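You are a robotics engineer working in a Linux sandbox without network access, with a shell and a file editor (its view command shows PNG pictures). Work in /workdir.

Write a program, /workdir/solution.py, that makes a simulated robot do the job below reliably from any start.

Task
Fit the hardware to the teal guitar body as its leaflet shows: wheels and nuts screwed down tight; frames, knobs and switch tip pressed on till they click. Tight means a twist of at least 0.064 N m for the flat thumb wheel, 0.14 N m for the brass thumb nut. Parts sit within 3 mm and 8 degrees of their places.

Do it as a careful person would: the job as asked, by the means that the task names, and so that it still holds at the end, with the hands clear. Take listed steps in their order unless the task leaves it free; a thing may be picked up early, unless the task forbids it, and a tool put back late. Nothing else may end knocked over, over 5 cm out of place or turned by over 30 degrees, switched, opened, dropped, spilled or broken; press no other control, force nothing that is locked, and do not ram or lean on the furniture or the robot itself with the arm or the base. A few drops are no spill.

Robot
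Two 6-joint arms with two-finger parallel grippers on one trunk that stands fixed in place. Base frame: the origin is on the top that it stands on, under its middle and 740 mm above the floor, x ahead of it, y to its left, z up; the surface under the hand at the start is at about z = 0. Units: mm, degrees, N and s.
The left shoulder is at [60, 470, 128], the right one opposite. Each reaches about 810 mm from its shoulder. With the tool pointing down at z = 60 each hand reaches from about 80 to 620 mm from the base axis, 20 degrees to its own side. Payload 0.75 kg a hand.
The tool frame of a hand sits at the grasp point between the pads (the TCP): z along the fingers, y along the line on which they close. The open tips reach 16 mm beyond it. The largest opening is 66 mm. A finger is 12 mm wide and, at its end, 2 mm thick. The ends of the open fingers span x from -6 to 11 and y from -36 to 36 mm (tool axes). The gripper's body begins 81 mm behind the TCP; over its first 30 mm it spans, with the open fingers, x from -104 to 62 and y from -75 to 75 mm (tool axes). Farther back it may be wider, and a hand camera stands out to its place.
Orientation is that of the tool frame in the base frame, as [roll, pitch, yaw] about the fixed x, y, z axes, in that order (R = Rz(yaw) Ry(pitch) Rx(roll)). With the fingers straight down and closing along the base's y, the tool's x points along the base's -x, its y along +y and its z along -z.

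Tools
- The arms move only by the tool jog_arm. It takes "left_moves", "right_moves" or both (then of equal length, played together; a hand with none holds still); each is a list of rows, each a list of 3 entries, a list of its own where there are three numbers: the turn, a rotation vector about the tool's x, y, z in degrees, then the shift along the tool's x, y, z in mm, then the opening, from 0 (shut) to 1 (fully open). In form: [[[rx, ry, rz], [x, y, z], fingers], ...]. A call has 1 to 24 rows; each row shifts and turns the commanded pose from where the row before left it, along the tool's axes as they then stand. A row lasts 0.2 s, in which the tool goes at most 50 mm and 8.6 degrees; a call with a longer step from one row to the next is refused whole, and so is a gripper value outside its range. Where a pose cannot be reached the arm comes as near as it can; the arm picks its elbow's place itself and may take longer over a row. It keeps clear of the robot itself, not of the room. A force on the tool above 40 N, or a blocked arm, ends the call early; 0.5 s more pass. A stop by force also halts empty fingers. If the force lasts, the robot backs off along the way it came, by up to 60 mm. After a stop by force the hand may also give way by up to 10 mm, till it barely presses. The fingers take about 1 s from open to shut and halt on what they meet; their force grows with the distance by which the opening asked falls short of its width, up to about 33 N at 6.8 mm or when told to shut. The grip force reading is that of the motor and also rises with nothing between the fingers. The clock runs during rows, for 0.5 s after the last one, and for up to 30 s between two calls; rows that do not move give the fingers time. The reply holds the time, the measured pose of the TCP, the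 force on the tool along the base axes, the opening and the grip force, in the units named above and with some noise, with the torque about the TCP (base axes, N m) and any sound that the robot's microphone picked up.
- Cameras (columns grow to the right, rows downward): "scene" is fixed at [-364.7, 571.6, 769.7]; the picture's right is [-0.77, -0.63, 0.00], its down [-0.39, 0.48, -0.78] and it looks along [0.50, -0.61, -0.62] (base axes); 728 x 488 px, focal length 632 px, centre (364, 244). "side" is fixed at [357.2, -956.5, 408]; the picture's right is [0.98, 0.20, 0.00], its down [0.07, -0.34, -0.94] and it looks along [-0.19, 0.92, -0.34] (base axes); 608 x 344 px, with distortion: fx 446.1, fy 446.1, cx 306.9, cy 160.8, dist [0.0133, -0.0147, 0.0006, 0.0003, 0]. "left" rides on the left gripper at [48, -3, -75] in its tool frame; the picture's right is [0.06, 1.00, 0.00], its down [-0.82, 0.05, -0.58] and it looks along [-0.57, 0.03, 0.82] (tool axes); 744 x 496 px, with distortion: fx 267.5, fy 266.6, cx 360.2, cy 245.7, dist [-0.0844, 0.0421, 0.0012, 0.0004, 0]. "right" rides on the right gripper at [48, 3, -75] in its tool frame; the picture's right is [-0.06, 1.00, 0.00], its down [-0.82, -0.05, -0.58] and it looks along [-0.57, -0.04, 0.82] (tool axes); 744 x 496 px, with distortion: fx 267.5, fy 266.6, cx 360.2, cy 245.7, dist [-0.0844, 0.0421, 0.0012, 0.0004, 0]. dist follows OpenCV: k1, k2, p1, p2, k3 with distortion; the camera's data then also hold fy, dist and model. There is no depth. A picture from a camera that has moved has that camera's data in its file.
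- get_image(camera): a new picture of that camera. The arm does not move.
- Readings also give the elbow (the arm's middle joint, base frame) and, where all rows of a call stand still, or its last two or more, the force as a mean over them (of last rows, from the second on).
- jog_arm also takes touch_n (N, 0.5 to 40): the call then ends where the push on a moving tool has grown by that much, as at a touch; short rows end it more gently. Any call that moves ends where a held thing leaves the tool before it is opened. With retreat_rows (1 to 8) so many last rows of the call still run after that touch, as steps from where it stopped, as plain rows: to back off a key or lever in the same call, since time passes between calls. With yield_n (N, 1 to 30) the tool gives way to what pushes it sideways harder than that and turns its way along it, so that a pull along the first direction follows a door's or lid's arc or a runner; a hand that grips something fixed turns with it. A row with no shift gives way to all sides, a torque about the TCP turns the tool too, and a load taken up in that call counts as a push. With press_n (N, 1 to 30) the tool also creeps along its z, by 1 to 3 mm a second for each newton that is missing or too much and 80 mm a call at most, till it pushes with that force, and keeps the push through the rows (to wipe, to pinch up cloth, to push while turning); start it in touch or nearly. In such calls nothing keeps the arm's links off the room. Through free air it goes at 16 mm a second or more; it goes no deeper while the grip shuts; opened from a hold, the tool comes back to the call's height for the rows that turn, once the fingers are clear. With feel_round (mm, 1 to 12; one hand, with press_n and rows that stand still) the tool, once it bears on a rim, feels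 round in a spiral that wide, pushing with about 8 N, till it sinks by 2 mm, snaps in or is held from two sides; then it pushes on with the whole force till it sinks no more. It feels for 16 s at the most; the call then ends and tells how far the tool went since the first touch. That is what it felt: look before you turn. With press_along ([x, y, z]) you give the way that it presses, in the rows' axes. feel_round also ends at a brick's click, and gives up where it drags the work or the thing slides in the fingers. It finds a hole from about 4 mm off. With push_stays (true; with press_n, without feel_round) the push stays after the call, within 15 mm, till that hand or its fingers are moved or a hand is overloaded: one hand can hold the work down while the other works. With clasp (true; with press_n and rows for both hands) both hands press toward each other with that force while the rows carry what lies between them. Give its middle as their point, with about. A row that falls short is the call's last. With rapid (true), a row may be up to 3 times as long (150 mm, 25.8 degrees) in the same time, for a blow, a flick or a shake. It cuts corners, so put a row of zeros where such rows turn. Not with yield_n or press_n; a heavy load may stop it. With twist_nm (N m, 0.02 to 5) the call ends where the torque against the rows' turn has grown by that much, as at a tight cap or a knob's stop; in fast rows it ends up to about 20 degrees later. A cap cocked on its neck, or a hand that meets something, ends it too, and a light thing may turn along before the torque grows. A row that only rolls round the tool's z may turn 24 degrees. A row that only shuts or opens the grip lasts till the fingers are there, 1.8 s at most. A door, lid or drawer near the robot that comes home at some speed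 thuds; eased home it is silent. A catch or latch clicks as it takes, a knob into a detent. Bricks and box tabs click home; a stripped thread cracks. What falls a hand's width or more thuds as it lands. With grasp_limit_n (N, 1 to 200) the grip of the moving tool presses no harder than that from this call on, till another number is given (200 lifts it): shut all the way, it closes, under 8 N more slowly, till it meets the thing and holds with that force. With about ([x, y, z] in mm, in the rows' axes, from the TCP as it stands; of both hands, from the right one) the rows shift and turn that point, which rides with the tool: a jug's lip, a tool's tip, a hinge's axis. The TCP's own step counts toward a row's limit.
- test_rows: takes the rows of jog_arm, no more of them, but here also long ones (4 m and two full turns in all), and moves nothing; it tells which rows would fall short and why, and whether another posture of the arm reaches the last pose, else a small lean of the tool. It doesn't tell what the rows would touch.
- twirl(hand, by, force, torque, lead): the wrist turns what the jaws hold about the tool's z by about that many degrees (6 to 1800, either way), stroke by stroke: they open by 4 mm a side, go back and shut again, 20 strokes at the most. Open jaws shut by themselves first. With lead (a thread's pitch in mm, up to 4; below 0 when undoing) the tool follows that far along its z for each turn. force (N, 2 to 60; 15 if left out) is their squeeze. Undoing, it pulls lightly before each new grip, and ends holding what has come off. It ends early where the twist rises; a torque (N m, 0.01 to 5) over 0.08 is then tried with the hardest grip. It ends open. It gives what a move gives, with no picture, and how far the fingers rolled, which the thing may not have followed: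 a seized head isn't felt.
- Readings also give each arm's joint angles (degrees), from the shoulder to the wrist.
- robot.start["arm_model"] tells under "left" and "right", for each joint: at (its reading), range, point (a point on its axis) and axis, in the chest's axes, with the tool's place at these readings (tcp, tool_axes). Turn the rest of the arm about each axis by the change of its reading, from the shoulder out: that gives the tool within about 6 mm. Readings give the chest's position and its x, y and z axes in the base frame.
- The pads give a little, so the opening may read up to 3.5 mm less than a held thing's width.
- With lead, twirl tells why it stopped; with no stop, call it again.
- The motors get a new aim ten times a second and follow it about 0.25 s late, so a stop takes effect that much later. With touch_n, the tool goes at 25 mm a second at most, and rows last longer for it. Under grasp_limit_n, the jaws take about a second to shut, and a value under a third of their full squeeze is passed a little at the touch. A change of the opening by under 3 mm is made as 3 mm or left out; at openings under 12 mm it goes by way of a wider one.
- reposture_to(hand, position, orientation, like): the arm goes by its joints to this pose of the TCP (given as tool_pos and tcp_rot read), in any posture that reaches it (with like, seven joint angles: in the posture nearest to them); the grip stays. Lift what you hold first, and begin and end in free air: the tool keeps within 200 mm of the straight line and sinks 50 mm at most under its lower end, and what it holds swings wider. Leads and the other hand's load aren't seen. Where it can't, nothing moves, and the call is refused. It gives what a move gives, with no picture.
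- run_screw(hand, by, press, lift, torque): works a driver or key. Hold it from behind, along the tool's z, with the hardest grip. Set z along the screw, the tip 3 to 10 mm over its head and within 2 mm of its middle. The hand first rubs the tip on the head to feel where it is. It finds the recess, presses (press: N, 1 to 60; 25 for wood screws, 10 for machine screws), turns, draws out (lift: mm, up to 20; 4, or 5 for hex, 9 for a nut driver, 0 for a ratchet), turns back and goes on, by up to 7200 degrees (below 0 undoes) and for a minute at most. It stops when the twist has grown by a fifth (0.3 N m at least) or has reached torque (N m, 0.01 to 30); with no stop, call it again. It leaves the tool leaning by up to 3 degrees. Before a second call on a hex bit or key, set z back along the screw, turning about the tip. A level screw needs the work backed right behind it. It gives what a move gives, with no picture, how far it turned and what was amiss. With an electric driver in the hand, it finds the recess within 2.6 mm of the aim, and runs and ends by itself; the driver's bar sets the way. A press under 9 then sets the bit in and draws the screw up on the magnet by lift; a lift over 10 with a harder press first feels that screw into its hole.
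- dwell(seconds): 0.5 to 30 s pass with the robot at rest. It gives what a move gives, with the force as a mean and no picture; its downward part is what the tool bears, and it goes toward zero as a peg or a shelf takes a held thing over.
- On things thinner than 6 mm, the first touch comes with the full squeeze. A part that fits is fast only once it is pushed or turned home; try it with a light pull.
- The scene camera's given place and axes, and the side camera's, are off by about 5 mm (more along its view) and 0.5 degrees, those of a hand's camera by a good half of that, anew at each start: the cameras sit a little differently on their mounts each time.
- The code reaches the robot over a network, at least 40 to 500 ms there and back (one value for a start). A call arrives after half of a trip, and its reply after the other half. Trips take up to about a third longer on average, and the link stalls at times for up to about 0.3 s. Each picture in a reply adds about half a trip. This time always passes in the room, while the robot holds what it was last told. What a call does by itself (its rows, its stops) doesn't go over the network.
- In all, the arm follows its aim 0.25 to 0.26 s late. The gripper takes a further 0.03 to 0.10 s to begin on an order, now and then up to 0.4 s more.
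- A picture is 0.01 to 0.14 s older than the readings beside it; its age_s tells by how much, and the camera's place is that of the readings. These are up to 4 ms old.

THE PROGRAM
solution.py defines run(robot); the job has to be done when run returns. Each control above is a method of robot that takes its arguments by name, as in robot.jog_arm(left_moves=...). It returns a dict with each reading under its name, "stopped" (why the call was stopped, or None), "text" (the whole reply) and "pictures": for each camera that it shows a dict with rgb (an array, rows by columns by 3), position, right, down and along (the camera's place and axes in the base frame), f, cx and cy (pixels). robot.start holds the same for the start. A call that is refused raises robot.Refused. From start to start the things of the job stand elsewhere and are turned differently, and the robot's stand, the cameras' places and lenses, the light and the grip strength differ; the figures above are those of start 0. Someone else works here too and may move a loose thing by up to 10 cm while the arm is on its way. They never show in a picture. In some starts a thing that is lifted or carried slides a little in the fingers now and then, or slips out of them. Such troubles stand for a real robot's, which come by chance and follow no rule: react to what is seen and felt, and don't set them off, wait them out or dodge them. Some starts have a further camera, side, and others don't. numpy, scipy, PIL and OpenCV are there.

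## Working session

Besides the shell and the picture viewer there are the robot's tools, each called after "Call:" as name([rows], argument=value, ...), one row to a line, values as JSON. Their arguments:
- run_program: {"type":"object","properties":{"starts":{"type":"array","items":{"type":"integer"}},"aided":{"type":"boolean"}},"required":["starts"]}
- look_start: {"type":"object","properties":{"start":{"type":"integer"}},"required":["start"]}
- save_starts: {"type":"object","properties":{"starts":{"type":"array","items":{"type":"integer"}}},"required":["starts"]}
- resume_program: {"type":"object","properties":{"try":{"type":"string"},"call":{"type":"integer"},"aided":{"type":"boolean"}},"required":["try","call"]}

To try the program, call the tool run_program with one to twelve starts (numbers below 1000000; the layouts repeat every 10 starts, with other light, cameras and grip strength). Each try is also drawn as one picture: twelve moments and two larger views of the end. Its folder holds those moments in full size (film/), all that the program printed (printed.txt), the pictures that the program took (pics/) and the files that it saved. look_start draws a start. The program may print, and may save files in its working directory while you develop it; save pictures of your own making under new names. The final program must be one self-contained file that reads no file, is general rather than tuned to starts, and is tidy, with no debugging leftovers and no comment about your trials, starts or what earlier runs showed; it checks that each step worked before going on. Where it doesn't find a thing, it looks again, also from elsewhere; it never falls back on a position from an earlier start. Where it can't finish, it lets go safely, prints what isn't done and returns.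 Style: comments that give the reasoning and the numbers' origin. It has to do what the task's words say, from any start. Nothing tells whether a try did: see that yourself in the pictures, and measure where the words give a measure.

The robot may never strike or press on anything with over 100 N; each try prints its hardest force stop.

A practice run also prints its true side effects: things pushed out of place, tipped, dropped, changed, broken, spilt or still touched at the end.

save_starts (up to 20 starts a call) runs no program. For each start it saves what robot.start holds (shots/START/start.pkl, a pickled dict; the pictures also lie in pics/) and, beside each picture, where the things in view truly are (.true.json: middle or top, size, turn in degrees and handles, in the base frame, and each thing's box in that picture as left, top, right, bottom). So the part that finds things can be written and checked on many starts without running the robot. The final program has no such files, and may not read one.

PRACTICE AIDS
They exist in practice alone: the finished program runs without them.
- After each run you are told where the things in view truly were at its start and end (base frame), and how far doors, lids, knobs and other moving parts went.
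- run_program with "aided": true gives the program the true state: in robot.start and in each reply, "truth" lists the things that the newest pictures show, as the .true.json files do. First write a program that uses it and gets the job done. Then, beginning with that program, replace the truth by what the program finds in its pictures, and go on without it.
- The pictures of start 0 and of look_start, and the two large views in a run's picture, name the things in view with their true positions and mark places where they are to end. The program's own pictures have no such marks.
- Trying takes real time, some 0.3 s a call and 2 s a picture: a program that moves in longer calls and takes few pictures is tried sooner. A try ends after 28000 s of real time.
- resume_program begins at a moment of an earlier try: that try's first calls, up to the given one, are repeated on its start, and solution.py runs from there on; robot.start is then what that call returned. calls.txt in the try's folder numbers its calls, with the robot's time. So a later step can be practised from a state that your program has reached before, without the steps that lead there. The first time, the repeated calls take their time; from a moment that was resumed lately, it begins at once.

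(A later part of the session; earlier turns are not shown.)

```bash
cd /workdir && cat src/5_arm.py src/6_plan.py
```

```text
# ---------------------------------------------------------------- arms

# Link lengths and joint ranges are those of robot.start["arm_model"].  The first joint's range
# is narrower: test_rows reports the robot's own body in the way beyond 76 degrees.
UPPER_ARM, ELBOW_OFFSET, FOREARM, HAND = 300.0, 59.55, 300.0, 199.7
JOINT_AXES = (2, 1, 1, 0, 1, 0)
JOINT_RANGES = np.array([(-76, -104, 14, -175, 5, -175), (76, 70, 178, 175, 126, 175)]) * DEG
LINKS = [np.eye(4), np.eye(4), shift(ELBOW_OFFSET, 0, UPPER_ARM) @ turn(1, -np.pi / 2),
         shift(FOREARM), np.eye(4), np.eye(4)]
FLANGE = shift(HAND) @ turn(1, np.pi / 2)
# Friction lets each joint trail its aim by about this much (measured by turning back).
FRICTION = np.array([0.25, 0.5, 0.45, 0.15, 0.2, 0.2]) * DEG
# Motor torque for each radian that a joint trails its aim, in N mm (from the force readings).
STIFFNESS = np.array([43, 265, 227, 10.4, 37, 10.4]) * 1000
FULL_OPENING = 66.0
PAD = np.array([3.0, 0.0, 12.2])   # the middle of the fingertips' gripping faces, in tool axes
SAG = 2.0                          # a hand that is shaken loose settles this far below its aim


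class Trouble(Exception):
    """A step did not work; the message says what was seen or felt."""


def between(A, B, count):
    """Poses on the straight way from A to B, without A."""
    spin = to_vector(inv(A) @ B)[3:]
    return [pose((A @ from_vector(np.r_[0, 0, 0, s * spin]))[:3, :3],
                 A[:3, 3] + s * (B[:3, 3] - A[:3, 3])) for s in np.arange(1, count + 1) / count]


class Arm:
    """One arm with its camera.

    The motors' readings are off from the true angles by offsets, which the Survey finds.
    Poses that go in and out of this class are true ones.  q holds the angles as read, and
    aim the angles of the commanded pose, which no reading tells and which is kept track of.
    """

    def __init__(self, robot, side):
        self.robot, self.side = robot, side
        start = robot.start
        self.shoulder = np.add(start["arm_model"][side]["point"][1], start["chest position"])
        self.offsets = np.zeros(6)
        self.opening, self.sounds = FULL_OPENING, []
        self.take_readings(robot.dwell(seconds=0.5))
        self.aim = self.q
        self.mount = self.told_mount = inv(self.tool) @ Picture(self.snap()).told

    def frames(self, q):
        """The frames of the six joints, then the tool's."""
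        frames = [shift(*self.shoulder)]
        for link, axis, angle in zip(LINKS, JOINT_AXES, q):
            frames.append(frames[-1] @ link @ turn(axis, angle))
        return frames[1:] + [frames[-1] @ FLANGE]

    def forward(self, q):
        return self.frames(q)[-1]

    def inverse(self, T):
        """Joint angles with the elbow up, for a pose or an array of poses.

        Beyond its reach the arm is stretched toward the pose, with the elbow out of its range.
        """
        x, y, z, tool = (T[..., :3, i] for i in range(4))
        wrist = tool - HAND * z - self.shoulder
        upper, bend = np.hypot(UPPER_ARM, ELBOW_OFFSET), np.arctan2(ELBOW_OFFSET, UPPER_ARM)
        d = np.clip(norm(wrist, axis=-1), 10, upper + FOREARM - 1e-6)
        at_shoulder = np.arccos((upper ** 2 + d ** 2 - FOREARM ** 2) / (2 * upper * d))
        at_elbow = np.arccos((upper ** 2 + FOREARM ** 2 - d ** 2) / (2 * upper * FOREARM))
        q1 = np.arctan2(wrist[..., 1], wrist[..., 0])
        q2 = np.arctan2(norm(wrist[..., :2], axis=-1), wrist[..., 2]) - at_shoulder - bend
        q3 = np.pi - at_elbow + bend
        dip = q2 + q3 - np.pi / 2
        ahead = np.stack([np.cos(q1) * np.cos(dip), np.sin(q1) * np.cos(dip), -np.sin(dip)], -1)
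        aside = np.stack([-np.sin(q1), np.cos(q1), 0 * q1], -1)
        under = np.cross(aside, ahead)
        return np.stack([q1, q2, q3, np.arctan2((aside * z).sum(-1), (under * z).sum(-1)),
                         np.arccos((ahead * z).sum(-1).clip(-1, 1)),
                         np.arctan2((ahead * y).sum(-1), -(ahead * x).sum(-1))], -1)

    def angles(self, T):
        """The readings at which the tool is truly at T."""
        return self.inverse(T) - self.offsets

    def reaches(self, T, margin=1 * DEG):
        q = self.angles(T)
        return np.all((q > JOINT_RANGES[0] + margin) & (q < JOINT_RANGES[1] - margin), axis=-1)

    @property
    def tool(self):
        return self.forward(self.q + self.offsets)

    def take_readings(self, reply):
        read = {key[len(self.side) + 1:]: value for key, value in reply.items()
                if key.startswith(self.side + "_")}
        rotation = Rotation.from_euler("xyz", read["tcp_rot"], degrees=True).as_matrix()
        self.q = self.inverse(pose(rotation, read["tool_pos"]))
        self.width = read["width"]
        self.force = np.array(read.get("mean force", read["force"]))
        self.twist = -np.dot(read["moment"], rotation[:, 2])
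        self.stopped = reply["stopped"]
        self.sounds += [str(reply["heard"])] if reply.get("heard") else []

    def rows(self, aims):
        """Rows that take the commanded pose from the first of these angles through the others."""
        poses = [self.forward(aim) for aim in aims]
        steps = [to_vector(inv(A) @ B) for A, B in zip(poses, poses[1:])]
        return [[list(s[3:] / DEG), list(s[:3]), self.opening / FULL_OPENING] for s in steps]

    def send(self, rows, aim, **options):
        """One call, which ends at aim unless it is stopped; a stop that was not asked for raises."""
        reply = self.robot.jog_arm(**{self.side + "_moves": rows}, **options)
        self.take_readings(reply)
        self.aim = self.q if self.stopped else aim
        if self.stopped and (set(options) <= {"about"} or "left the tool" in self.stopped):
            raise Trouble(self.stopped.split(";")[0])
        if "out of reach" in reply["text"]:
            self.reset()
            raise Trouble("the arm cannot get there")

    def reset(self):
        """Command the pose that the arm has, when it is no longer known what is commanded."""
        T = self.forward(self.q)
        orientation = Rotation.from_matrix(T[:3, :3]).as_euler("xyz", degrees=True)
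        before = self.tool   #D
        try:
            self.take_readings(self.robot.reposture_to(
                hand=self.side, position=list(T[:3, 3]), orientation=list(orientation),
                like=list(np.insert(self.q / DEG, 2, 0))))
        except self.robot.Refused:
            self.send(self.rows([self.aim] * 9), self.aim, yield_n=1)
        note('reset', self.miss(before), self.force)   #D
        self.aim = self.q

    def split(self, a, b, pace):
        """Even steps from the angles a to b, of at most pace mm and 7.5 degrees at the tool."""
        rows = np.array([row[:2] for row in self.rows(np.linspace(a, b, 2 + int(np.abs(b - a).max() * 6)))])
        count = len(rows) * (norm(rows, axis=2) / (7.5, pace)).max()
        return list(np.linspace(a, b, int(count) + 2)[1:])

    def play(self, aims, rest=1, pace=42.0):
        steps = [self.aim]
        for aim in aims:
            steps += self.split(steps[-1], aim, pace)
        steps += steps[-1:] * rest
        for first in range(0, len(steps) - 1, 24):
            piece = steps[first:first + 25]
            self.send(self.rows(piece), piece[-1])

    def follow(self, poses, touching=False, pace=42.0):
        """Go through the poses, with all joints turning evenly from one to the next.

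        A joint that turns back stands still till its aim has crossed the friction, so the
        aim is put ahead of it; only by a part for small turns, or the arm hunts to and fro.
        """
        aims, q, lead = [], self.q, self.aim - self.q
        for goal in map(self.angles, poses):
            lead = np.clip(lead + 2 * (goal - q), -FRICTION, FRICTION)
            aims.append(goal + lead)
            q = goal
        self.play(aims, pace=pace)
        if not touching:
            # In free air no joint trails by more than its friction, which corrects the record.
            resting = np.clip(self.aim - self.q, -FRICTION, FRICTION)
            self.aim = self.q + np.where(np.abs(lead) < FRICTION, resting, lead)

    def line(self, T, pace=20.0, start=None):
        start = self.tool if start is None else start
        return between(start, T, int(norm(T[:3, 3] - start[:3, 3]) / pace) + 1)

    def move(self, T, pace=20.0, touching=False):
        self.follow(self.line(T, pace), touching)

    def miss(self, T):
        """Where the fingertips are, from where they would be at T (base axes)."""
        return apply(self.tool, PAD) - apply(T, PAD)

    def ease(self, T, heights=(14, 7, 0), tolerance=1.3, run_up=16):
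        """Come down to T in steps.

        A joint at rest breaks loose with a jump of 0.2 to 0.4 degrees, so nudging to and fro
        is no use.  Steps in one direction keep the joints sliding, each makes up for the
        last one's miss, and a poor landing is tried again from above.
        """
        for height in heights:
            self.move(shift(z=height) @ T)
            if self.miss(T)[2] > height + 3 and self.force[2] > 8:
                raise Trouble("the hand met something on its way down")
        for slack in (0, 0.3, 0.6):
            if norm(self.miss(T)) < tolerance + slack:
                break
            self.follow([shift(z=run_up * h) @ T for h in (0.5, 1, 1, 0.67, 0.33, 0)])

    def levers(self, T):
        """How the fingertips move for a turn of each joint (one row for each)."""
        frames = np.array(self.frames(self.inverse(T)))
        return np.cross(frames[range(6), :3, JOINT_AXES], apply(T, PAD) - frames[:6, :3, 3])

    def push(self, T, force):
        """Bear straight down with this force on what holds the fingertips at about T.

        The joints are unequally soft, so a pose commanded straight below would also push
        sideways, hard enough to slide the guitar.  Here each joint gets just its own share.
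        """
        lead = -force * self.levers(T)[:, 2] / STIFFNESS
        self.play([self.angles(shift(z=SAG) @ T) + lead + np.clip(lead, -FRICTION, FRICTION)], rest=3, pace=6)

    def relax(self):
        """Aim at where the arm is, so that it neither pushes nor springs when the fingers open."""
        self.play([self.angles(shift(z=SAG) @ self.tool)], pace=10)

    def lower(self, T, depth):
        """Sink along the vertical through T, to depth below it or till the hand bears on something.

        Returns how far below T it got.  A step is so short that it makes 9 N if it is blocked.
        """
        levers = self.levers(T)
        step = np.clip(9 / norm(inv(levers.T @ (levers / STIFFNESS[:, None]))[:, 2]), 2.5, 7)
        sunk = -self.miss(T)[2]
        while sunk < depth:
            before = sunk
            self.move(shift(z=-sunk - step) @ T, touching=True)
            if -self.miss(T)[2] < before + step / 2:
                self.push(self.tool, 7)
            sunk = -self.miss(T)[2]
            note('    lower %.1f' % step, self.miss(T), self.force)   #D
            if sunk < before + 1.2:
                break
            if sunk > 2:
                T = shift(*self.miss(T)[:2]) @ T
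        return sunk

    def feel(self):
        """Rub a held part round on the rim that it rests on, so that it finds the hole."""
        self.send(self.rows([self.aim] * 11), self.aim, press_n=5, feel_round=3,
                  press_along=list(-self.tool[2, :3]))
        if not self.stopped:    # a search that runs out leaves the command a centimetre off
            self.reset()

    def roll(self, angle, x, **options):
        """Turn about the line along the fingers that lies at this tool x; False if stopped."""
        count = int(abs(angle) / (24 * DEG)) + 1
        rows = [[[0, 0, step / DEG], [0, 0, 0], self.opening / FULL_OPENING]
                for step in [angle / count] * count + [0]]
        aim = self.inverse(self.forward(self.aim) @ shift(x) @ turn(2, angle) @ shift(-x))
        self.send(rows, aim, about=[x, 0, 0], **options)
        return not self.stopped

    def set_fingers(self, opening):
        self.opening = float(np.clip(opening, 0, FULL_OPENING))
        self.play([], rest=2 + int(abs(self.opening - self.width) / 12))

    def allows(self, T):
        """Whether the arm can come down to T, and a little farther, without meeting the robot itself."""
        over = shift(z=30) @ T
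        way = [self.aim, *np.linspace(self.angles(shift(z=20) @ self.tool), self.angles(over), 12),
               self.angles(shift(z=-5) @ T)]
        return "robot's" not in self.robot.test_rows(**{self.side + "_moves": self.rows(way)})["text"]

    def snap(self):
        return self.robot.get_image(camera=self.side)["pictures"][self.side]

    def look(self):
        picture = Picture(self.snap())
        picture.arm, picture.q = self, self.inverse(picture.told @ inv(self.told_mount))
        self.locate(picture)
        picture.mask_fingers(self.mount, self.width)
        return picture

    def locate(self, picture):
        picture.tool = self.forward(picture.q + self.offsets)
        picture.camera = picture.tool @ self.mount


class Survey:
    """The body's pose and both arms' joint offsets, from all pictures of the body so far."""

    # Doubts before any picture: the body lies level on its mat; the readings are some degrees off.
    BODY_DOUBT = [100, 100, 1.0, 0.05 * DEG, 0.05 * DEG, 1]
    OFFSET_DOUBT = [1.5 * DEG] * 6
    # What constant offsets leave unexplained in a picture's pose.
    SCATTER = np.diag(np.square([0.3] * 3 + [0.1 * DEG] * 3))

    def __init__(self, arms, body):
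        self.arms, self.body, self.sights = arms, body, []

    def add(self, arm, picture, found):
        """Take in a fit of the body, made with the body as its pivot."""
        weight = inv(inv(found.information + 1e-6 * np.eye(6)) + self.SCATTER)
        self.sights.append((arm, picture.q, arm.mount @ inv(picture.camera) @ found.pose, weight))
        for _ in range(2):
            self.improve()

    def improve(self):
        level = standing(*self.body[:2, 3], BODY_HEIGHT, heading(self.body))
        normal = np.diag(1 / np.r_[self.BODY_DOUBT, self.OFFSET_DOUBT * len(self.arms)] ** 2)
        gradient = normal @ np.concatenate([to_vector(inv(level) @ self.body)]
                                           + [arm.offsets for arm in self.arms])
        to_body = inv(self.body)
        for arm, q, seen, weight in self.sights:
            frames = to_body @ np.array(arm.frames(q + arm.offsets))
            axes, first = frames[range(6), :3, JOINT_AXES], 6 + 6 * self.arms.index(arm)
            J = np.zeros((6, len(normal)))
            J[:, :6] = -np.eye(6)
            J[:, first:first + 6] = np.c_[np.cross(frames[:6, :3, 3], axes), axes].T
            normal += J.T @ weight @ J
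            gradient += J.T @ weight @ to_vector(frames[6] @ seen)
        step = -np.linalg.solve(normal, gradient).reshape(-1, 6)
        self.body = self.body @ from_vector(step[0])
        for arm, change in zip(self.arms, step[1:]):
            arm.offsets = arm.offsets + change


# ---------------------------------------------------------------- room for the hand

def block(*ranges, step=20):
    axes = [np.linspace(a, b, int((b - a) / step) + 2) for a, b in ranges]
    return np.stack(np.meshgrid(*axes), -1).reshape(-1, 3)


# Behind the fingers (tool axes): their rail, the camera, the housing opposite it, the wrist.
HAND_POINTS = np.vstack([block((-45, 62), (-75, 75), (-111, -81)), block((36, 62), (-15, 15), (-81, -68)),
                         block((-104, -45), (-25, 25), (-111, -84)),
                         block((-125, -45), (-25, 25), (-160, -111), step=28),
                         block((-35, 35), (-35, 35), (-235, -111), step=40)])


def finger_points(opening):
    """The fingers are wedges that widen all round from a tip of 9 by 2 mm."""
    return np.array([(x, side * (opening / 2 + y), 16.2 - s)
                     for s in (0, 4, 9, 15, 22, 30, 40, 52, 66, 82)
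                     for x in np.linspace(-1 - 0.36 * s, 8 + 0.2 * s, 3)
                     for y in (0.1 * s, min(1.9 + 0.457 * s, 34)) for side in (-1, 1)])


def corner_points(shape):
    return np.vstack([rim[0] for solid in shape.solids for rim in (solid.top, solid.foot)])


def columns(shape, T):
    """Height and plan outline of each of a shape's solids."""
    solids = [apply(T, np.vstack([solid.top[0], solid.foot[0]])) for solid in shape.solids]
    return [(p[:, 2].max(), cv2.convexHull(p[:, :2].astype(np.float32))[:, 0]) for p in solids]


class Terrain:
    """A height map of all that the hand has to stay above.

    Nothing on the bench overhangs, so from a pose that is clear the way straight up is too.
    """

    CELL, CORNER, SIZE = 2.0, np.array([-300, -900]), (600, 900)

    def __init__(self, columns):
        heights = np.zeros(self.SIZE, np.float32)
        for height, outline in sorted(columns, key=lambda column: column[0]):
            cv2.fillPoly(heights, [self.cells(np.asarray(outline))[:, ::-1].copy()], float(height))
        # Things are grown by 2 mm for the fingers, which the camera guides, and by 10 mm for the rest.
        self.near, self.wide = (cv2.dilate(heights, cv2.getStructuringElement(cv2.MORPH_ELLIPSE, (n, n)))
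                                for n in (3, 11))

    def cells(self, points):
        cells = np.round((points[..., :2] - self.CORNER) / self.CELL).astype(np.int32)
        return cells.clip(0, np.array(self.SIZE, np.int32) - 1)

    def height(self, points):
        cells = self.cells(points)
        return self.near[cells[..., 0], cells[..., 1]]

    def bears(self, points, floor):
        """Where a thing can lie with its underside at this height; racks are up to 14 mm tall."""
        under = floor - self.height(points)
        return (under > -3) & (under < 17)

    def room(self, heights, poses, points):
        """For each of an array of poses, the least height of its points over a map."""
        placed = points @ poses[:, :3, :3].transpose(0, 2, 1) + poses[:, None, :3, 3]
        cells = self.cells(placed)
        return (placed[..., 2] - heights[cells[..., 0], cells[..., 1]]).min(1)


def raised(poses, heights):
    poses = poses.copy()
    poses[..., 2, 3] += heights
    return poses


def strain(arm, tools, rise=0):
    """How ill each of an array of poses suits the arm; infinite if it, or rise above it, is out of reach.

    Small steps are coarse with the elbow stretched or the wrist straight, and with the elbow
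    folded the hand is close to the arm's own foot.
    """
    q = arm.angles(raised(tools, rise)) / DEG
    cost = ((55 - q[:, 2]).clip(0) / 22) ** 2 + ((35 - q[:, 4]).clip(0) / 15) ** 2
    cost += ((q[:, 2] - 135).clip(0) / 15) ** 2
    cost += (q[:, 5] / 400) ** 2 + ((np.abs(q[:, 0]) - 68).clip(0) / 6) ** 2
    reached = arm.reaches(tools, 3 * DEG) & arm.reaches(raised(tools, rise), 3 * DEG)
    return np.where(reached, cost, np.inf)


def effort(arm, terrain, tools, opening, rise):
    """The cost of working at each of an array of tool poses, and how far to stay above it.

    A slanting hand sees less well from where its camera is, and a crowded one may touch things.
    """
    cost, lift = np.full(len(tools), np.inf), np.zeros(len(tools))
    some = (tools[:, 2, 2] < -np.cos(58 * DEG)) & (np.abs(tools[:, 2, 1]) < np.sin(37 * DEG))
    cost[some] = strain(arm, tools[some], rise)
    some = np.isfinite(cost)
    T, fingers = tools[some], finger_points(opening)
    lift[some] = (1.2 - terrain.room(terrain.near, T, fingers)).clip(0)
    crowding = (-1.5 - terrain.room(terrain.wide, T, fingers)).clip(0, 8)
    headroom = terrain.room(terrain.wide, T, HAND_POINTS) + lift[some]
    slant, roll = np.arccos((-T[:, 2, 2]).clip(-1, 1)) / DEG, np.arcsin(T[:, 2, 1]) / DEG
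    cost[some] += ((slant / 25) ** 2 + (roll / 10) ** 2 + (-T[:, 2, 0]).clip(0) + lift[some] / 10
                   + crowding / 8 + ((20 - headroom).clip(0) / 12) ** 2 + np.where(headroom < 6, np.inf, 0))
    return np.where(lift < 3.5, cost, np.inf), lift


@lru_cache(None)
def grips(kind):
    """Tool poses in a part's axes: jaws across its width, at all slants about the closing line."""
    sides = (1, -1) if kind.spins == 1 else (1,)
    return np.array([shift(z=kind.grip) @ turn(2, side * np.pi / 2) @ turn(1, pitch * DEG)
                     @ DOWN @ shift(*-PAD)
                     for side in sides for pitch in range(-180, 180, 5)])


# By how much the jaws are wider than a part: to take it, to let it go, and at the least.
OPEN_GAP, RELEASE_GAP, SHUT_GAP = 14, 9, 3
PICK_RISE = 40                  # from this far above its grip the camera finds a part
Holds = namedtuple("Holds", "cost part tool lift")
Transfer = namedtuple("Transfer", "cost arm start pick goal final")


def holds(arm, terrain, kind, T, gap=OPEN_GAP, rise=PICK_RISE):
    """The ways to hold a part that lies at T: a row for each grip, a column for each of its spins."""
    parts = spun(kind, T)
    tools = parts[None] @ grips(kind)[:, None]
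    cost, lift = effort(arm, terrain, tools.reshape(-1, 4, 4), kind.width + gap, rise)
    return Holds(cost.reshape(len(tools), -1), parts, tools, lift.reshape(len(tools), -1))


def transfer(picks, places, final):
    """The best arm and grip, from each arm's holds where the part is and where it is to be."""
    totals = {arm: picks[arm].cost.min(1) + places[arm].cost.min(1) for arm in picks}
    arm = min(totals, key=lambda arm: totals[arm].min())
    here, there, grip = picks[arm], places[arm], totals[arm].argmin()
    i, j = here.cost[grip].argmin(), there.cost[grip].argmin()
    pick = shift(z=max(here.lift[grip, i], there.lift[grip, j])) @ here.tool[grip, i]
    return Transfer(totals[arm][grip], arm, here.part[i], pick, there.part[j], final)


def spun(kind, T):
    """The pose T turned in every way that leaves the part the same."""
    return np.array([T @ turn(2, 2 * np.pi * i / kind.spins) for i in range(kind.spins)])


def lying(kind):
    return shift(z=kind.width / 2) @ turn(0, np.pi / 2) @ shift(z=-kind.height / 2)


def free_spots(terrain, kind):
    """Poses on the bare bench in which a part may be put down for a new grip."""
    yaws = np.arange(0, 2 * np.pi / kind.spins, 30 * DEG)
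    rests = [turn(2, yaw) for yaw in yaws]
    if kind.spins == ROUND and kind.height > kind.width / 2:
        rests += [turn(2, yaw) @ lying(kind) for yaw in np.arange(12) * 30 * DEG]
    spots = np.array([shift(x + 330, y) @ rest for x, y in grid((180, 60), (420, 60)) for rest in rests])
    return spots[terrain.room(terrain.wide, spots, corner_points(kind.shape) * 1.3) > -3]


def plan(arms, terrain, kind, start, goal, rise, upright):
    """The next transfer of a part toward its goal: straight there, or to a spot for a new grip.

    upright asks for the fingers to point straight down at the goal.
    """
    def each(T, *options):
        return {arm: holds(arm, terrain, kind, T, *options) for arm in arms}

    picks, places = each(start), each(goal, SHUT_GAP, rise)
    for there in places.values():
        there.cost[upright & (there.tool[..., 2, 2] > -0.999)] = np.inf
    stages = None
    for _ in range(30):
        best = transfer(picks, places, True)
        if best.cost > DETOUR + 1 and any(np.isfinite(here.cost).any() for here in picks.values()):
            if stages is None:
                stages = [(spot, each(spot)) for spot in free_spots(terrain, kind)]
            for spot, stops in stages:
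                first, second = transfer(picks, stops, False), transfer(stops, places, True)
                # A spot from which it does not go on is still better than none: the next may do.
                total = first.cost + min(second.cost, 40 + norm(spot[:2, 3] - goal[:2, 3]) / 20) + DETOUR
                best = min(best, first._replace(cost=total), key=lambda option: option.cost)
        if not np.isfinite(best.cost) or best.arm.allows(best.pick):
            return best
        # The robot itself is in the way, so all holds within 12 degrees of this one are dropped.
        here = picks[best.arm]
        here.cost[(here.tool[..., :3, :3] * best.pick[:3, :3]).sum((2, 3)) > 1 + 2 * np.cos(12 * DEG)] = np.inf
    return best._replace(cost=np.inf)


DETOUR = 3.0                    # the cost of putting a part down and taking it up again
TRAVEL_HEIGHT = 90              # 20 mm over the tallest of the guitar's hardware
SIGHT = np.array([-0.33, 0, 0.944])   # tool axes; toward the part of the picture that the fingers leave free


def viewpoint(arm, terrain, point, distance, yaw, pitch=0.0):
    """A tool pose from which the camera sees the point, as near as may be to a yaw and pitch."""
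    turns = grid((180 * DEG, 15 * DEG), (40 * DEG, 10 * DEG))
    tools = np.array([turn(2, yaw + a) @ turn(1, pitch + b) @ DOWN for a, b in turns])
    tools[:, :3, 3] = point - tools[:, :3, :3] @ (arm.mount[:3, 3] + distance * SIGHT)
    cost = strain(arm, tools) / 4 + ((turns / (40 * DEG, 20 * DEG)) ** 2).sum(1)
    room = terrain.room(terrain.wide, tools, np.vstack([HAND_POINTS, finger_points(arm.opening)]))
    cost[room < 25] = np.inf
    for i in np.argsort(cost)[:12]:
        if np.isfinite(cost[i]) and arm.allows(tools[i]):
            return tools[i]
    return None


def parking(arm):
    """Out of the other hand's way and clear of the work, near to where the hands start."""
    return standing(300, 380 * np.sign(arm.shoulder[1]), 220) @ DOWN


def travel(arm, terrain, T, load=np.zeros((0, 3))):
    """Go up, swing over and come down at T.  load has the points of a held part, in tool axes."""
    points = np.vstack([finger_points(arm.opening), load])

    def overhead(P):
        lack = max(TRAVEL_HEIGHT - apply(P, np.vstack([points, HAND_POINTS]))[:, 2].min(), 0)
        options = raised(np.array([P] * 11), np.linspace(lack, 0, 11))
        return options[np.argmax(np.r_[arm.reaches(options[:-1], 6 * DEG), True])]

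    up, over = overhead(arm.tool), overhead(T)
    middle = arm.forward((arm.inverse(up) + arm.inverse(over)) / 2)
    for stops in ([], [shift(z=40) @ middle], [shift(z=90) @ middle], [parking(arm)]):
        q = arm.inverse(np.array([up] + stops + [over]))
        way = np.array([arm.forward(p) for a, b in zip(q, q[1:]) for p in np.linspace(a, b, 30)])
        room = np.minimum(terrain.room(terrain.wide, way, points), terrain.room(terrain.wide, way, HAND_POINTS))
        if room.min() > min(12, room[0] - 1, room[-1] - 1) and all(arm.reaches(P) for P in stops):
            arm.follow(arm.line(up, 30) + stops + [over] + arm.line(T, 30, over))
            return
    raise Trouble("the hand has no clear way")
```

```bash
cd /workdir && cat src/8_job.py
```

```text
# ---------------------------------------------------------------- the job

# Body points, camera yaws and distances for the survey; each arm looks at its own half.
SURVEY_VIEWS = {
    "right": [((0, -40), 45, 260), ((0, -70), 100, 200), ((-70, -60), 0, 190), ((30, -60), 60, 165),
              ((-80, -90), 130, 165)],
    "left": [((0, 110), -45, 260), ((0, 90), -100, 200), ((-60, 110), 0, 190), ((50, 120), -60, 165),
             ((-60, 100), -130, 165)]}
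STROKE = 160 * DEG    # the last joint turns this far each way, 20 degrees short of its stops
# The twist reading holds up to 0.14 N m of friction; beyond that, these are 1.6 times what is asked or more.
TIGHT = {THUMB_WHEEL: 0.30, THUMB_NUT: 0.36}


def level(T):
    return standing(*T[:2, 3], BODY_HEIGHT, heading(T))


class Job:
    def __init__(self, robot):
        self.robot, self.bench = robot, None
        self.arms = [Arm(robot, side) for side in ("right", "left")]
        # The arm at work; the kind of part that it holds, if any, and that part's pose in its tool's axes.
        self.arm, self.held, self.grip = self.arms[0], None, None
        self.body = None      # the body's pose in that hand's last picture
        self.thread = None    # the angle that a part which has caught its thread has yet to turn
        self.last_seen = {}

    # -------- getting about and looking

    def go(self, arm, T):
        """Travel with one arm, after the other has made way."""
        terrain = self.bench.terrain()
        if arm is not self.arm:
            travel(self.arm, terrain, parking(self.arm))
        self.arm = arm
        load = apply(self.grip, corner_points(self.held.shape)) if self.held else np.zeros((0, 3))
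        travel(arm, terrain, T, load)

    def view(self, arm, point, distance, yaw=0.0, pitch=0.0):
        """A list with a picture of the point, which is empty if the arm cannot get to see it."""
        if arm is not self.arm:
            self.go(self.arm, parking(self.arm))
        T = viewpoint(arm, self.bench.terrain(), np.array(point, float), distance, yaw, pitch)
        if T is None:
            return []
        self.go(arm, T)
        return [arm.look()]

    def survey(self):
        """Find the cameras' mounts, the body, the joints' offsets and the leaflet."""
        for arm in self.arms:
            for data in (self.robot.start["pictures"][arm.side], None):
                mount, support = find_mount(data or arm.snap(), arm.told_mount, arm.width)
                note(arm.side, 'mount', round(support, 2), fv(inv(arm.told_mount) @ mount))   #D
                if data:
                    arm.follow([parking(arm)])
                if support > 0.5:
                    arm.mount = mount
                    break
        survey = Survey(self.arms, search_body(Picture(self.robot.get_image(camera="scene")["pictures"]["scene"])))
        self.bench = Bench(self.arms, survey.body)
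        card_views = []
        for arm in self.arms:
            sights = 0
            for at, yaw, distance in SURVEY_VIEWS[arm.side] * 2:
                for picture in self.view(arm, apply(survey.body, (*at, 0)), distance, yaw * DEG):
                    found = fit([picture], BODY, survey.body if sights else search_body(picture),
                                [10] * 3 + [0.07] * 3, reaches=(16, 12, 8, 5, 3, 2, 1.5), prior=survey.body)
                    note('survey', arm.side, fv(inv(survey.body) @ found.pose), round(found.support, 2))   #D
                    if found.support > 0.7:
                        survey.add(arm, picture, found)
                        self.bench.body, sights = level(survey.body), sights + 1
                if sights == len(SURVEY_VIEWS[arm.side]):
                    break
            if sights < 2:
                raise Trouble(f"the {arm.side} hand's camera does not find the guitar")
            side = np.sign(arm.shoulder[1])
            card_views += self.view(arm, (survey.body[0, 3] + 240, 90 * side, 90), 330, -20 * DEG * side, -35 * DEG)
        for picture in card_views:
            picture.arm.locate(picture)
        self.bench.find_card(card_views)
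        note('body', fmt(self.bench.body), 'card', fmt(self.bench.card), [arm.offsets / DEG for arm in self.arms])   #D

    def scan(self, yaw=0.0, distance=240):
        """Pictures of the bench on both sides of the guitar, and between it and the trunk."""
        pictures = []
        for arm in sorted(self.arms, key=lambda arm: arm is not self.arm):
            side = np.sign(arm.shoulder[1])
            row = [(x, 305 * side - 25) for x in range(610, 0, -65)]
            for at in row + [(70, 170 * side), (140, 130 * side), (110, 50 * side)]:
                pictures += self.view(arm, (*at, 0), distance, -yaw * side, 15 * DEG)
        return pictures

    def look_around(self, point):
        """Pictures from all round a point, with the nearer arm."""
        arm = min(self.arms, key=lambda arm: norm(arm.shoulder - point))
        ring = [(50, 0), (0, 50), (-50, 0), (0, -50), (0, 0)]
        return [picture for i, (x, y) in enumerate(ring)
                for picture in self.view(arm, (point[0] + x, point[1] + y, 0), 215, (i % 3 - 1) * 30 * DEG, 10 * DEG)]

    def seek(self, kind):
        """Find a part again: first where it was last seen, then on the guitar, then all over."""
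        bench = self.bench
        for pictures in (lambda: self.look_around(self.last_seen.get(kind, bench.body[:3, 3])),
                         lambda: self.look_around(bench.body[:3, 3]) + self.scan(),
                         lambda: self.scan(50 * DEG, 200)):
            bench.find_parts(pictures())
            note('seek', kind.name, [fmt(part.pose) for part in bench.loose if part.kind is kind])   #D
            if any(part.kind is kind for part in bench.loose):
                return
        raise Trouble("it is nowhere to be seen")

    # -------- taking up and putting down

    def plan(self, part, step):
        return plan(self.arms, self.bench.terrain(without=part), step.kind, part.pose,
                    self.bench.seat(step), step.entry - step.seat + HOVERS[0], step.finish == "screw")

    def fetch(self, step):
        """Get a part into a hand that can fit it, with new grips on the way if need be."""
        for _ in range(8):
            if not any(part.kind is step.kind for part in self.bench.loose):
                self.seek(step.kind)
            way, part = min(((self.plan(part, step), part) for part in self.bench.loose if part.kind is step.kind),
                            key=lambda option: option[0].cost)
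            note('plan', part.kind.name, way.arm.side, round(way.cost, 1), fmt(part.pose), 'tool', fmt(way.pick @ DOWN), way.final or fmt(way.goal))   #D
            if not np.isfinite(way.cost):
                raise Trouble("it lies where no hand can take it")
            if self.pick(part, way):
                if way.final:
                    return
                self.put_down([way.goal])
        raise Trouble("it could not be got into a hand")

    def pick(self, part, way):
        """Take up a part; False if a close look calls for a new plan."""
        arm, kind = way.arm, part.kind
        part.pose, hold = way.start, inv(way.start) @ way.pick
        arm.opening = min(kind.width + OPEN_GAP, FULL_OPENING)
        self.go(arm, shift(z=PICK_RISE) @ way.pick)
        floors = self.bench.floors(part)
        # The scan's pictures place a part to 10 mm, this hand's first one to 1 mm.
        for reach in (14, 3):
            picture = arm.look()
            found = spot(picture, kind, part.pose, reach, floors)
            note('spot', fv(inv(part.pose) @ found.pose), 'z %.1f' % underside(kind, found.pose), round(found.support, 2), found.count)   #D
            crop(picture, [(kind.shape, found.pose)], middle(kind, found.pose), 'spot', P=found.pose)   #D
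            if found.support < 0.5:
                self.bench.loose.remove(part)
                self.last_seen[kind] = middle(kind, part.pose)
                return False
            turned, part.pose = norm(to_vector(inv(part.pose) @ found.pose)[3:]), found.pose
            if turned > 12 * DEG or not arm.reaches(part.pose @ hold):
                return False
            if reach > 3:
                arm.move(shift(z=22) @ part.pose @ hold)
        arm.ease(part.pose @ hold)
        note('at grip', arm.miss(part.pose @ hold))   #D
        arm.set_fingers(0)
        self.held, self.grip = kind, squared(kind, inv(arm.tool) @ part.pose)
        self.bench.loose.remove(part)
        note('shut', arm.width, arm.miss(part.pose @ hold))   #D
        arm.move(shift(z=30) @ arm.tool, 8)
        self.check_grip()
        return True

    def check_grip(self):
        """The pads give by up to 3.5 mm; jaws that are closer than that hold nothing."""
        self.last_seen[self.held] = apply(self.arm.tool, PAD)
        if self.arm.width < self.held.width - 5:
            raise Trouble("it is not between the fingers")

    def see_held(self, pictures):
        """Add a picture to those of the held part, and fit its pose between the fingers in all."""
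        self.check_grip()
        pictures.append(self.arm.look())
        found = spot_in_hand(pictures, self.held, self.grip)
        note('in hand', fv(shift(*-PAD) @ found.pose @ inv(self.grip) @ shift(*PAD)), round(found.support, 2), found.count, 'w', self.arm.width)   #D
        return found

    def suiting(self, goals, rise):
        """Of these poses for the held part and all their spins, the one that suits its grip best."""
        goals = np.concatenate([spun(self.held, goal) for goal in goals])
        cost, _ = effort(self.arm, self.bench.terrain(), goals @ inv(self.grip), self.held.width + SHUT_GAP, rise)
        return goals[cost.argmin()] if np.isfinite(cost.min()) else None

    def put_down(self, spots=()):
        """Put the held part on the bench, at one of these spots if the grip allows."""
        arm, kind = self.arm, self.held
        self.grip = self.see_held([]).pose
        goal = self.suiting(spots, PICK_RISE) if spots else None
        if goal is None:
            goal = self.suiting(free_spots(self.bench.terrain(), kind), PICK_RISE)
        if goal is None:
            raise Trouble("there is no place to put it down")
        self.go(arm, shift(z=30) @ goal @ inv(self.grip))
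        self.grip = self.see_held([]).pose
        for height in (20, 13, 6):
            arm.move(shift(z=height) @ goal @ inv(self.grip))
        sunk = arm.lower(goal @ inv(self.grip), 12)
        note('put down', fmt(goal), 'sunk %.1f' % sunk)   #D
        self.bench.loose.append(Part(kind, shift(*arm.miss(goal @ inv(self.grip))) @ goal))
        self.let_go()

    def let_go(self):
        arm = self.arm
        arm.relax()
        arm.set_fingers(self.held.width + RELEASE_GAP)
        self.held = None
        arm.move(shift(z=35) @ arm.tool, 8)

    # -------- fitting

    def see_place(self, picture, step, seat, hiding, reach=0):
        """Where a picture shows the pose seat, which is in the body's axes."""
        body = self.body
        found = spot_body(picture, body, self.bench.fitted(body) + hiding, reach)
        note('  body', fv(inv(body @ seat) @ found.pose @ seat), round(found.support, 2), found.count)   #D
        if found.support < 0.5:
            raise Trouble("the guitar is not where it was")
        self.body, self.bench.body = found.pose, level(found.pose)
        if step.kind is not CREAM_FRAME:
            return self.body @ seat
        # A frame has to go over its pickup, which has a millimetre of play in its cavity.
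        pickup = self.body @ seat @ shift(z=-CAVITY_DEPTH)
        found = fit([picture], PICKUP, pickup, (0.7, 0.7, 0.1, 0.003, 0.003, 0.02), hiding, (3, 2, 1.5))
        note('  pickup', fv(inv(pickup) @ found.pose), round(found.support, 2))   #D
        return found.pose @ shift(z=CAVITY_DEPTH)

    def align(self, step):
        """Bring the held part over its place; returns its pose when seated.

        Part and place are measured in one picture, so the arm's own errors drop out.
        """
        arm, above = self.arm, step.entry - step.seat
        goal = self.suiting([self.bench.seat(step)], above + HOVERS[0])
        if goal is None:
            self.put_down()
            raise Trouble("the grip does not suit the place")
        self.body, seat = self.bench.body, inv(self.bench.body) @ goal
        self.go(arm, shift(z=above + HOVERS[0]) @ goal @ inv(self.grip))
        grip, pictures = self.grip, []
        for height in HOVERS:
            if height < HOVERS[0]:
                arm.move(shift(z=above + height) @ goal @ inv(grip))
            grip, support, *_ = self.see_held(pictures)
            picture = pictures[-1]
            hiding = [(step.kind.shape, picture.tool @ grip)]
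            goal = self.see_place(picture, step, seat, hiding, 12 if height == HOVERS[0] else 0)
        crop(picture, hiding + [(BODY, self.body)] + self.bench.fitted(self.body), middle(step.kind, picture.tool @ grip), 'align', P=picture.tool @ grip, B=self.body)   #D
        self.grip = grip
        if support < 0.4:
            self.put_down()
            raise Trouble("it has turned in the fingers")
        return goal

    def insert(self, step, goal):
        """Lower the held part onto its post or into its cavity, till it rests."""
        arm, depth = self.arm, step.entry - step.rest
        entry = shift(z=step.entry - step.seat) @ goal @ inv(self.grip)
        arm.ease(shift(z=3) @ entry, heights=(0,))
        note('hover', arm.miss(entry))   #D
        sunk = arm.lower(entry, depth + 3)
        if sunk < 1.5:
            arm.feel()
            note('felt', arm.miss(entry), arm.force)   #D
            sunk = arm.lower(shift(*arm.miss(entry)[:2]) @ entry, depth + 3)
        note('lowered', arm.miss(entry), 'of %.1f' % depth, truth_of(step, goal))   #D
        # The part's height between the fingers is known to 3 mm; a click or a thread will tell more.
        if sunk < (1.5 if step.finish else depth - 3.5):
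            raise Trouble("it did not go onto its place")

    def clicked(self):
        """A catch snaps as it takes and pops as it lets go."""
        sounds = re.findall("snap|click|pop", " ".join(self.arm.sounds))
        return bool(sounds) and sounds[-1] != "pop"

    def press(self):
        """Push harder and harder till the part clicks; it slides in the fingers from about 28 N."""
        arm, start = self.arm, self.arm.tool
        for force in range(12, 33, 4):
            arm.push(shift(z=arm.miss(start)[2]) @ start, force)
            note('push', force, arm.miss(start), arm.force, arm.width, arm.sounds)   #D
            if self.clicked():
                return
        raise Trouble("it did not click")

    def regrip(self, step):
        """Take a part on its thread anew, with the hand turned back for a full stroke."""
        arm, kind = self.arm, step.kind
        seat = standing(*step.at, step.seat + max(self.thread, 0) / (2 * np.pi))
        hold = shift(z=kind.grip) @ DOWN @ shift(*-PAD)
        # Any wider, the fingers would sweep the frame beside a wheel.
        opening = kind.width + (8 if kind is THUMB_WHEEL else 13)
        if self.held:
            arm.relax()
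            arm.set_fingers(opening)
            self.held = None
            arm.roll(-STROKE - arm.q[5], self.grip[0, 3])
        else:
            arm.opening, self.body = opening, self.bench.body
            options = spun(kind, self.body @ seat) @ hold
            self.go(arm, shift(z=25) @ options[np.abs(arm.angles(options)[:, 5] + STROKE).argmin()])
        place = self.see_place(arm.look(), step, seat, [(kind.shape, self.body @ seat)], 6)
        place = place @ turn(2, heading(inv(place) @ arm.tool @ DOWN))
        # From the pads' edge, 3 mm off their middle, the fingers walk off the part under load.
        off = apply(inv(place @ hold) @ arm.tool, PAD) - PAD
        note('regrip', off, truth_of(step, place))   #D
        if np.any(np.abs(off) > (2, 2.5, 2)):
            arm.follow([shift(z=z) @ place @ hold for z in (12, 24, 24, 20)])
            arm.ease(place @ hold)
            note('  again', apply(inv(place @ hold) @ arm.tool, PAD) - PAD)   #D
        arm.set_fingers(0)
        self.held, self.grip = kind, squared(kind, inv(arm.tool) @ place)
        if not -4 < arm.width - kind.width < 1.5:
            raise Trouble("the fingers do not find it on its post")

    def stroke(self, step, angle, **options):
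        """Turn the part by up to this angle, with a new grip if need be; False if the twist stops it."""
        arm = self.arm
        if not self.held or STROKE - arm.q[5] < min(angle, 70 * DEG):
            self.regrip(step)
        before = arm.q[5]
        free = arm.roll(min(angle, STROKE - before), self.grip[0, 3], **options)
        self.thread -= arm.q[5] - before
        return free

    def catch_thread(self, step):
        """Give the part its first turn before letting go of it, and try it with a light pull."""
        arm, before = self.arm, self.arm.q[5]
        arm.roll(STROKE - before, self.grip[0, 3], twist_nm=0.1)
        start = arm.tool
        arm.move(shift(z=5) @ start, touching=True)
        note('pull', arm.miss(start), arm.force)   #D
        if arm.miss(start)[2] > 1.5:
            raise Trouble("it has not caught its thread")
        arm.relax()
        self.thread = (step.rest - step.seat) * 2 * np.pi - (arm.q[5] - before)

    def screw(self, step):
        """Turn a part down its thread, which has a pitch of 1 mm, and tighten it."""
        arm = self.arm
        # Fast strokes overshoot, so they end 30 degrees before the seat; the twist stop is a guard.
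        for _ in range(12):
            if self.thread < 35 * DEG:
                break
            free = self.stroke(step, self.thread - 30 * DEG, twist_nm=0.1)
            note('stroke left %.0f tw %.2f w %.1f' % (self.thread / DEG, arm.twist, arm.width), arm.force, truth_of(step, arm.tool))   #D
            if not free and self.thread < np.pi:
                break
        twists = []   #D
        for _ in range(150):
            self.stroke(step, 3 * DEG)
            twists.append(round(float(arm.twist), 2))   #D
            if arm.twist > TIGHT[step.kind]:
                note('tight %.0f' % (self.thread / DEG), twists[-12:], arm.width, 'x %.1f' % self.grip[0, 3], truth_of(step, arm.tool))   #D
                return
        note('not tight', twists)   #D
        raise Trouble("it does not get tight")

    def inspect(self, step):
        """Check in a picture that the part sits in its place."""
        picture, seat = self.arm.look(), standing(*step.at, step.seat, step.yaw)
        place = self.see_place(picture, step, seat, [(step.kind.shape, self.body @ seat)], 6)
        found = fit([picture], step.kind.shape, place, (1, 1, 2, 0.04, 0.04, 0.03), self.bench.fitted(self.body))
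        off = to_vector(inv(place) @ found.pose)
        note('inspect', fv(inv(place) @ found.pose), round(found.support, 2), found.count, truth_of(step, place))   #D
        crop(picture, [(step.kind.shape, found.pose)], middle(step.kind, found.pose), 'done', P=found.pose, B=self.body)   #D

    def back_off(self):
        """After trouble, get the hand clear: with its part if it still has one that is loose."""
        arm = self.arm
        if self.held and (self.thread is not None or arm.width < self.held.width - 5):
            self.last_seen[self.held] = apply(arm.tool, PAD)
            self.let_go()
        else:
            arm.relax()
            arm.move(shift(z=30) @ arm.tool, 8)

    def do(self, step):
        self.thread = None
        for attempt in range(5):
            note('=====', STEPS.index(step), step.kind.name, attempt)   #D
            try:
                if self.thread is None:
                    if not self.held:
                        self.fetch(step)
                    goal = self.align(step)
                    self.arm.sounds.clear()
                    self.insert(step, goal)
                    if step.finish == "press":
                        self.press()
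                    if step.finish == "screw":
                        self.catch_thread(step)
                if step.finish == "screw":
                    self.screw(step)
                self.let_go()
                self.inspect(step)
                self.bench.done.append(step)
                return
            except Trouble as trouble:
                note('TROUBLE', trouble)   #D
                self.back_off()
        if self.held:
            self.put_down()

    def run(self, steps):
        self.survey()
        pictures = self.scan()
        self.bench.find_parts(pictures)
        self.bench.find_racks(pictures)
        note('missing', [kind.name for kind in KINDS if self.bench.missing(kind)])   #D
        for step in steps:
            self.do(step)
        self.go(self.arm, parking(self.arm))


HOVERS = (32, 18, 9)   # heights over its place from which a held part is looked at
```

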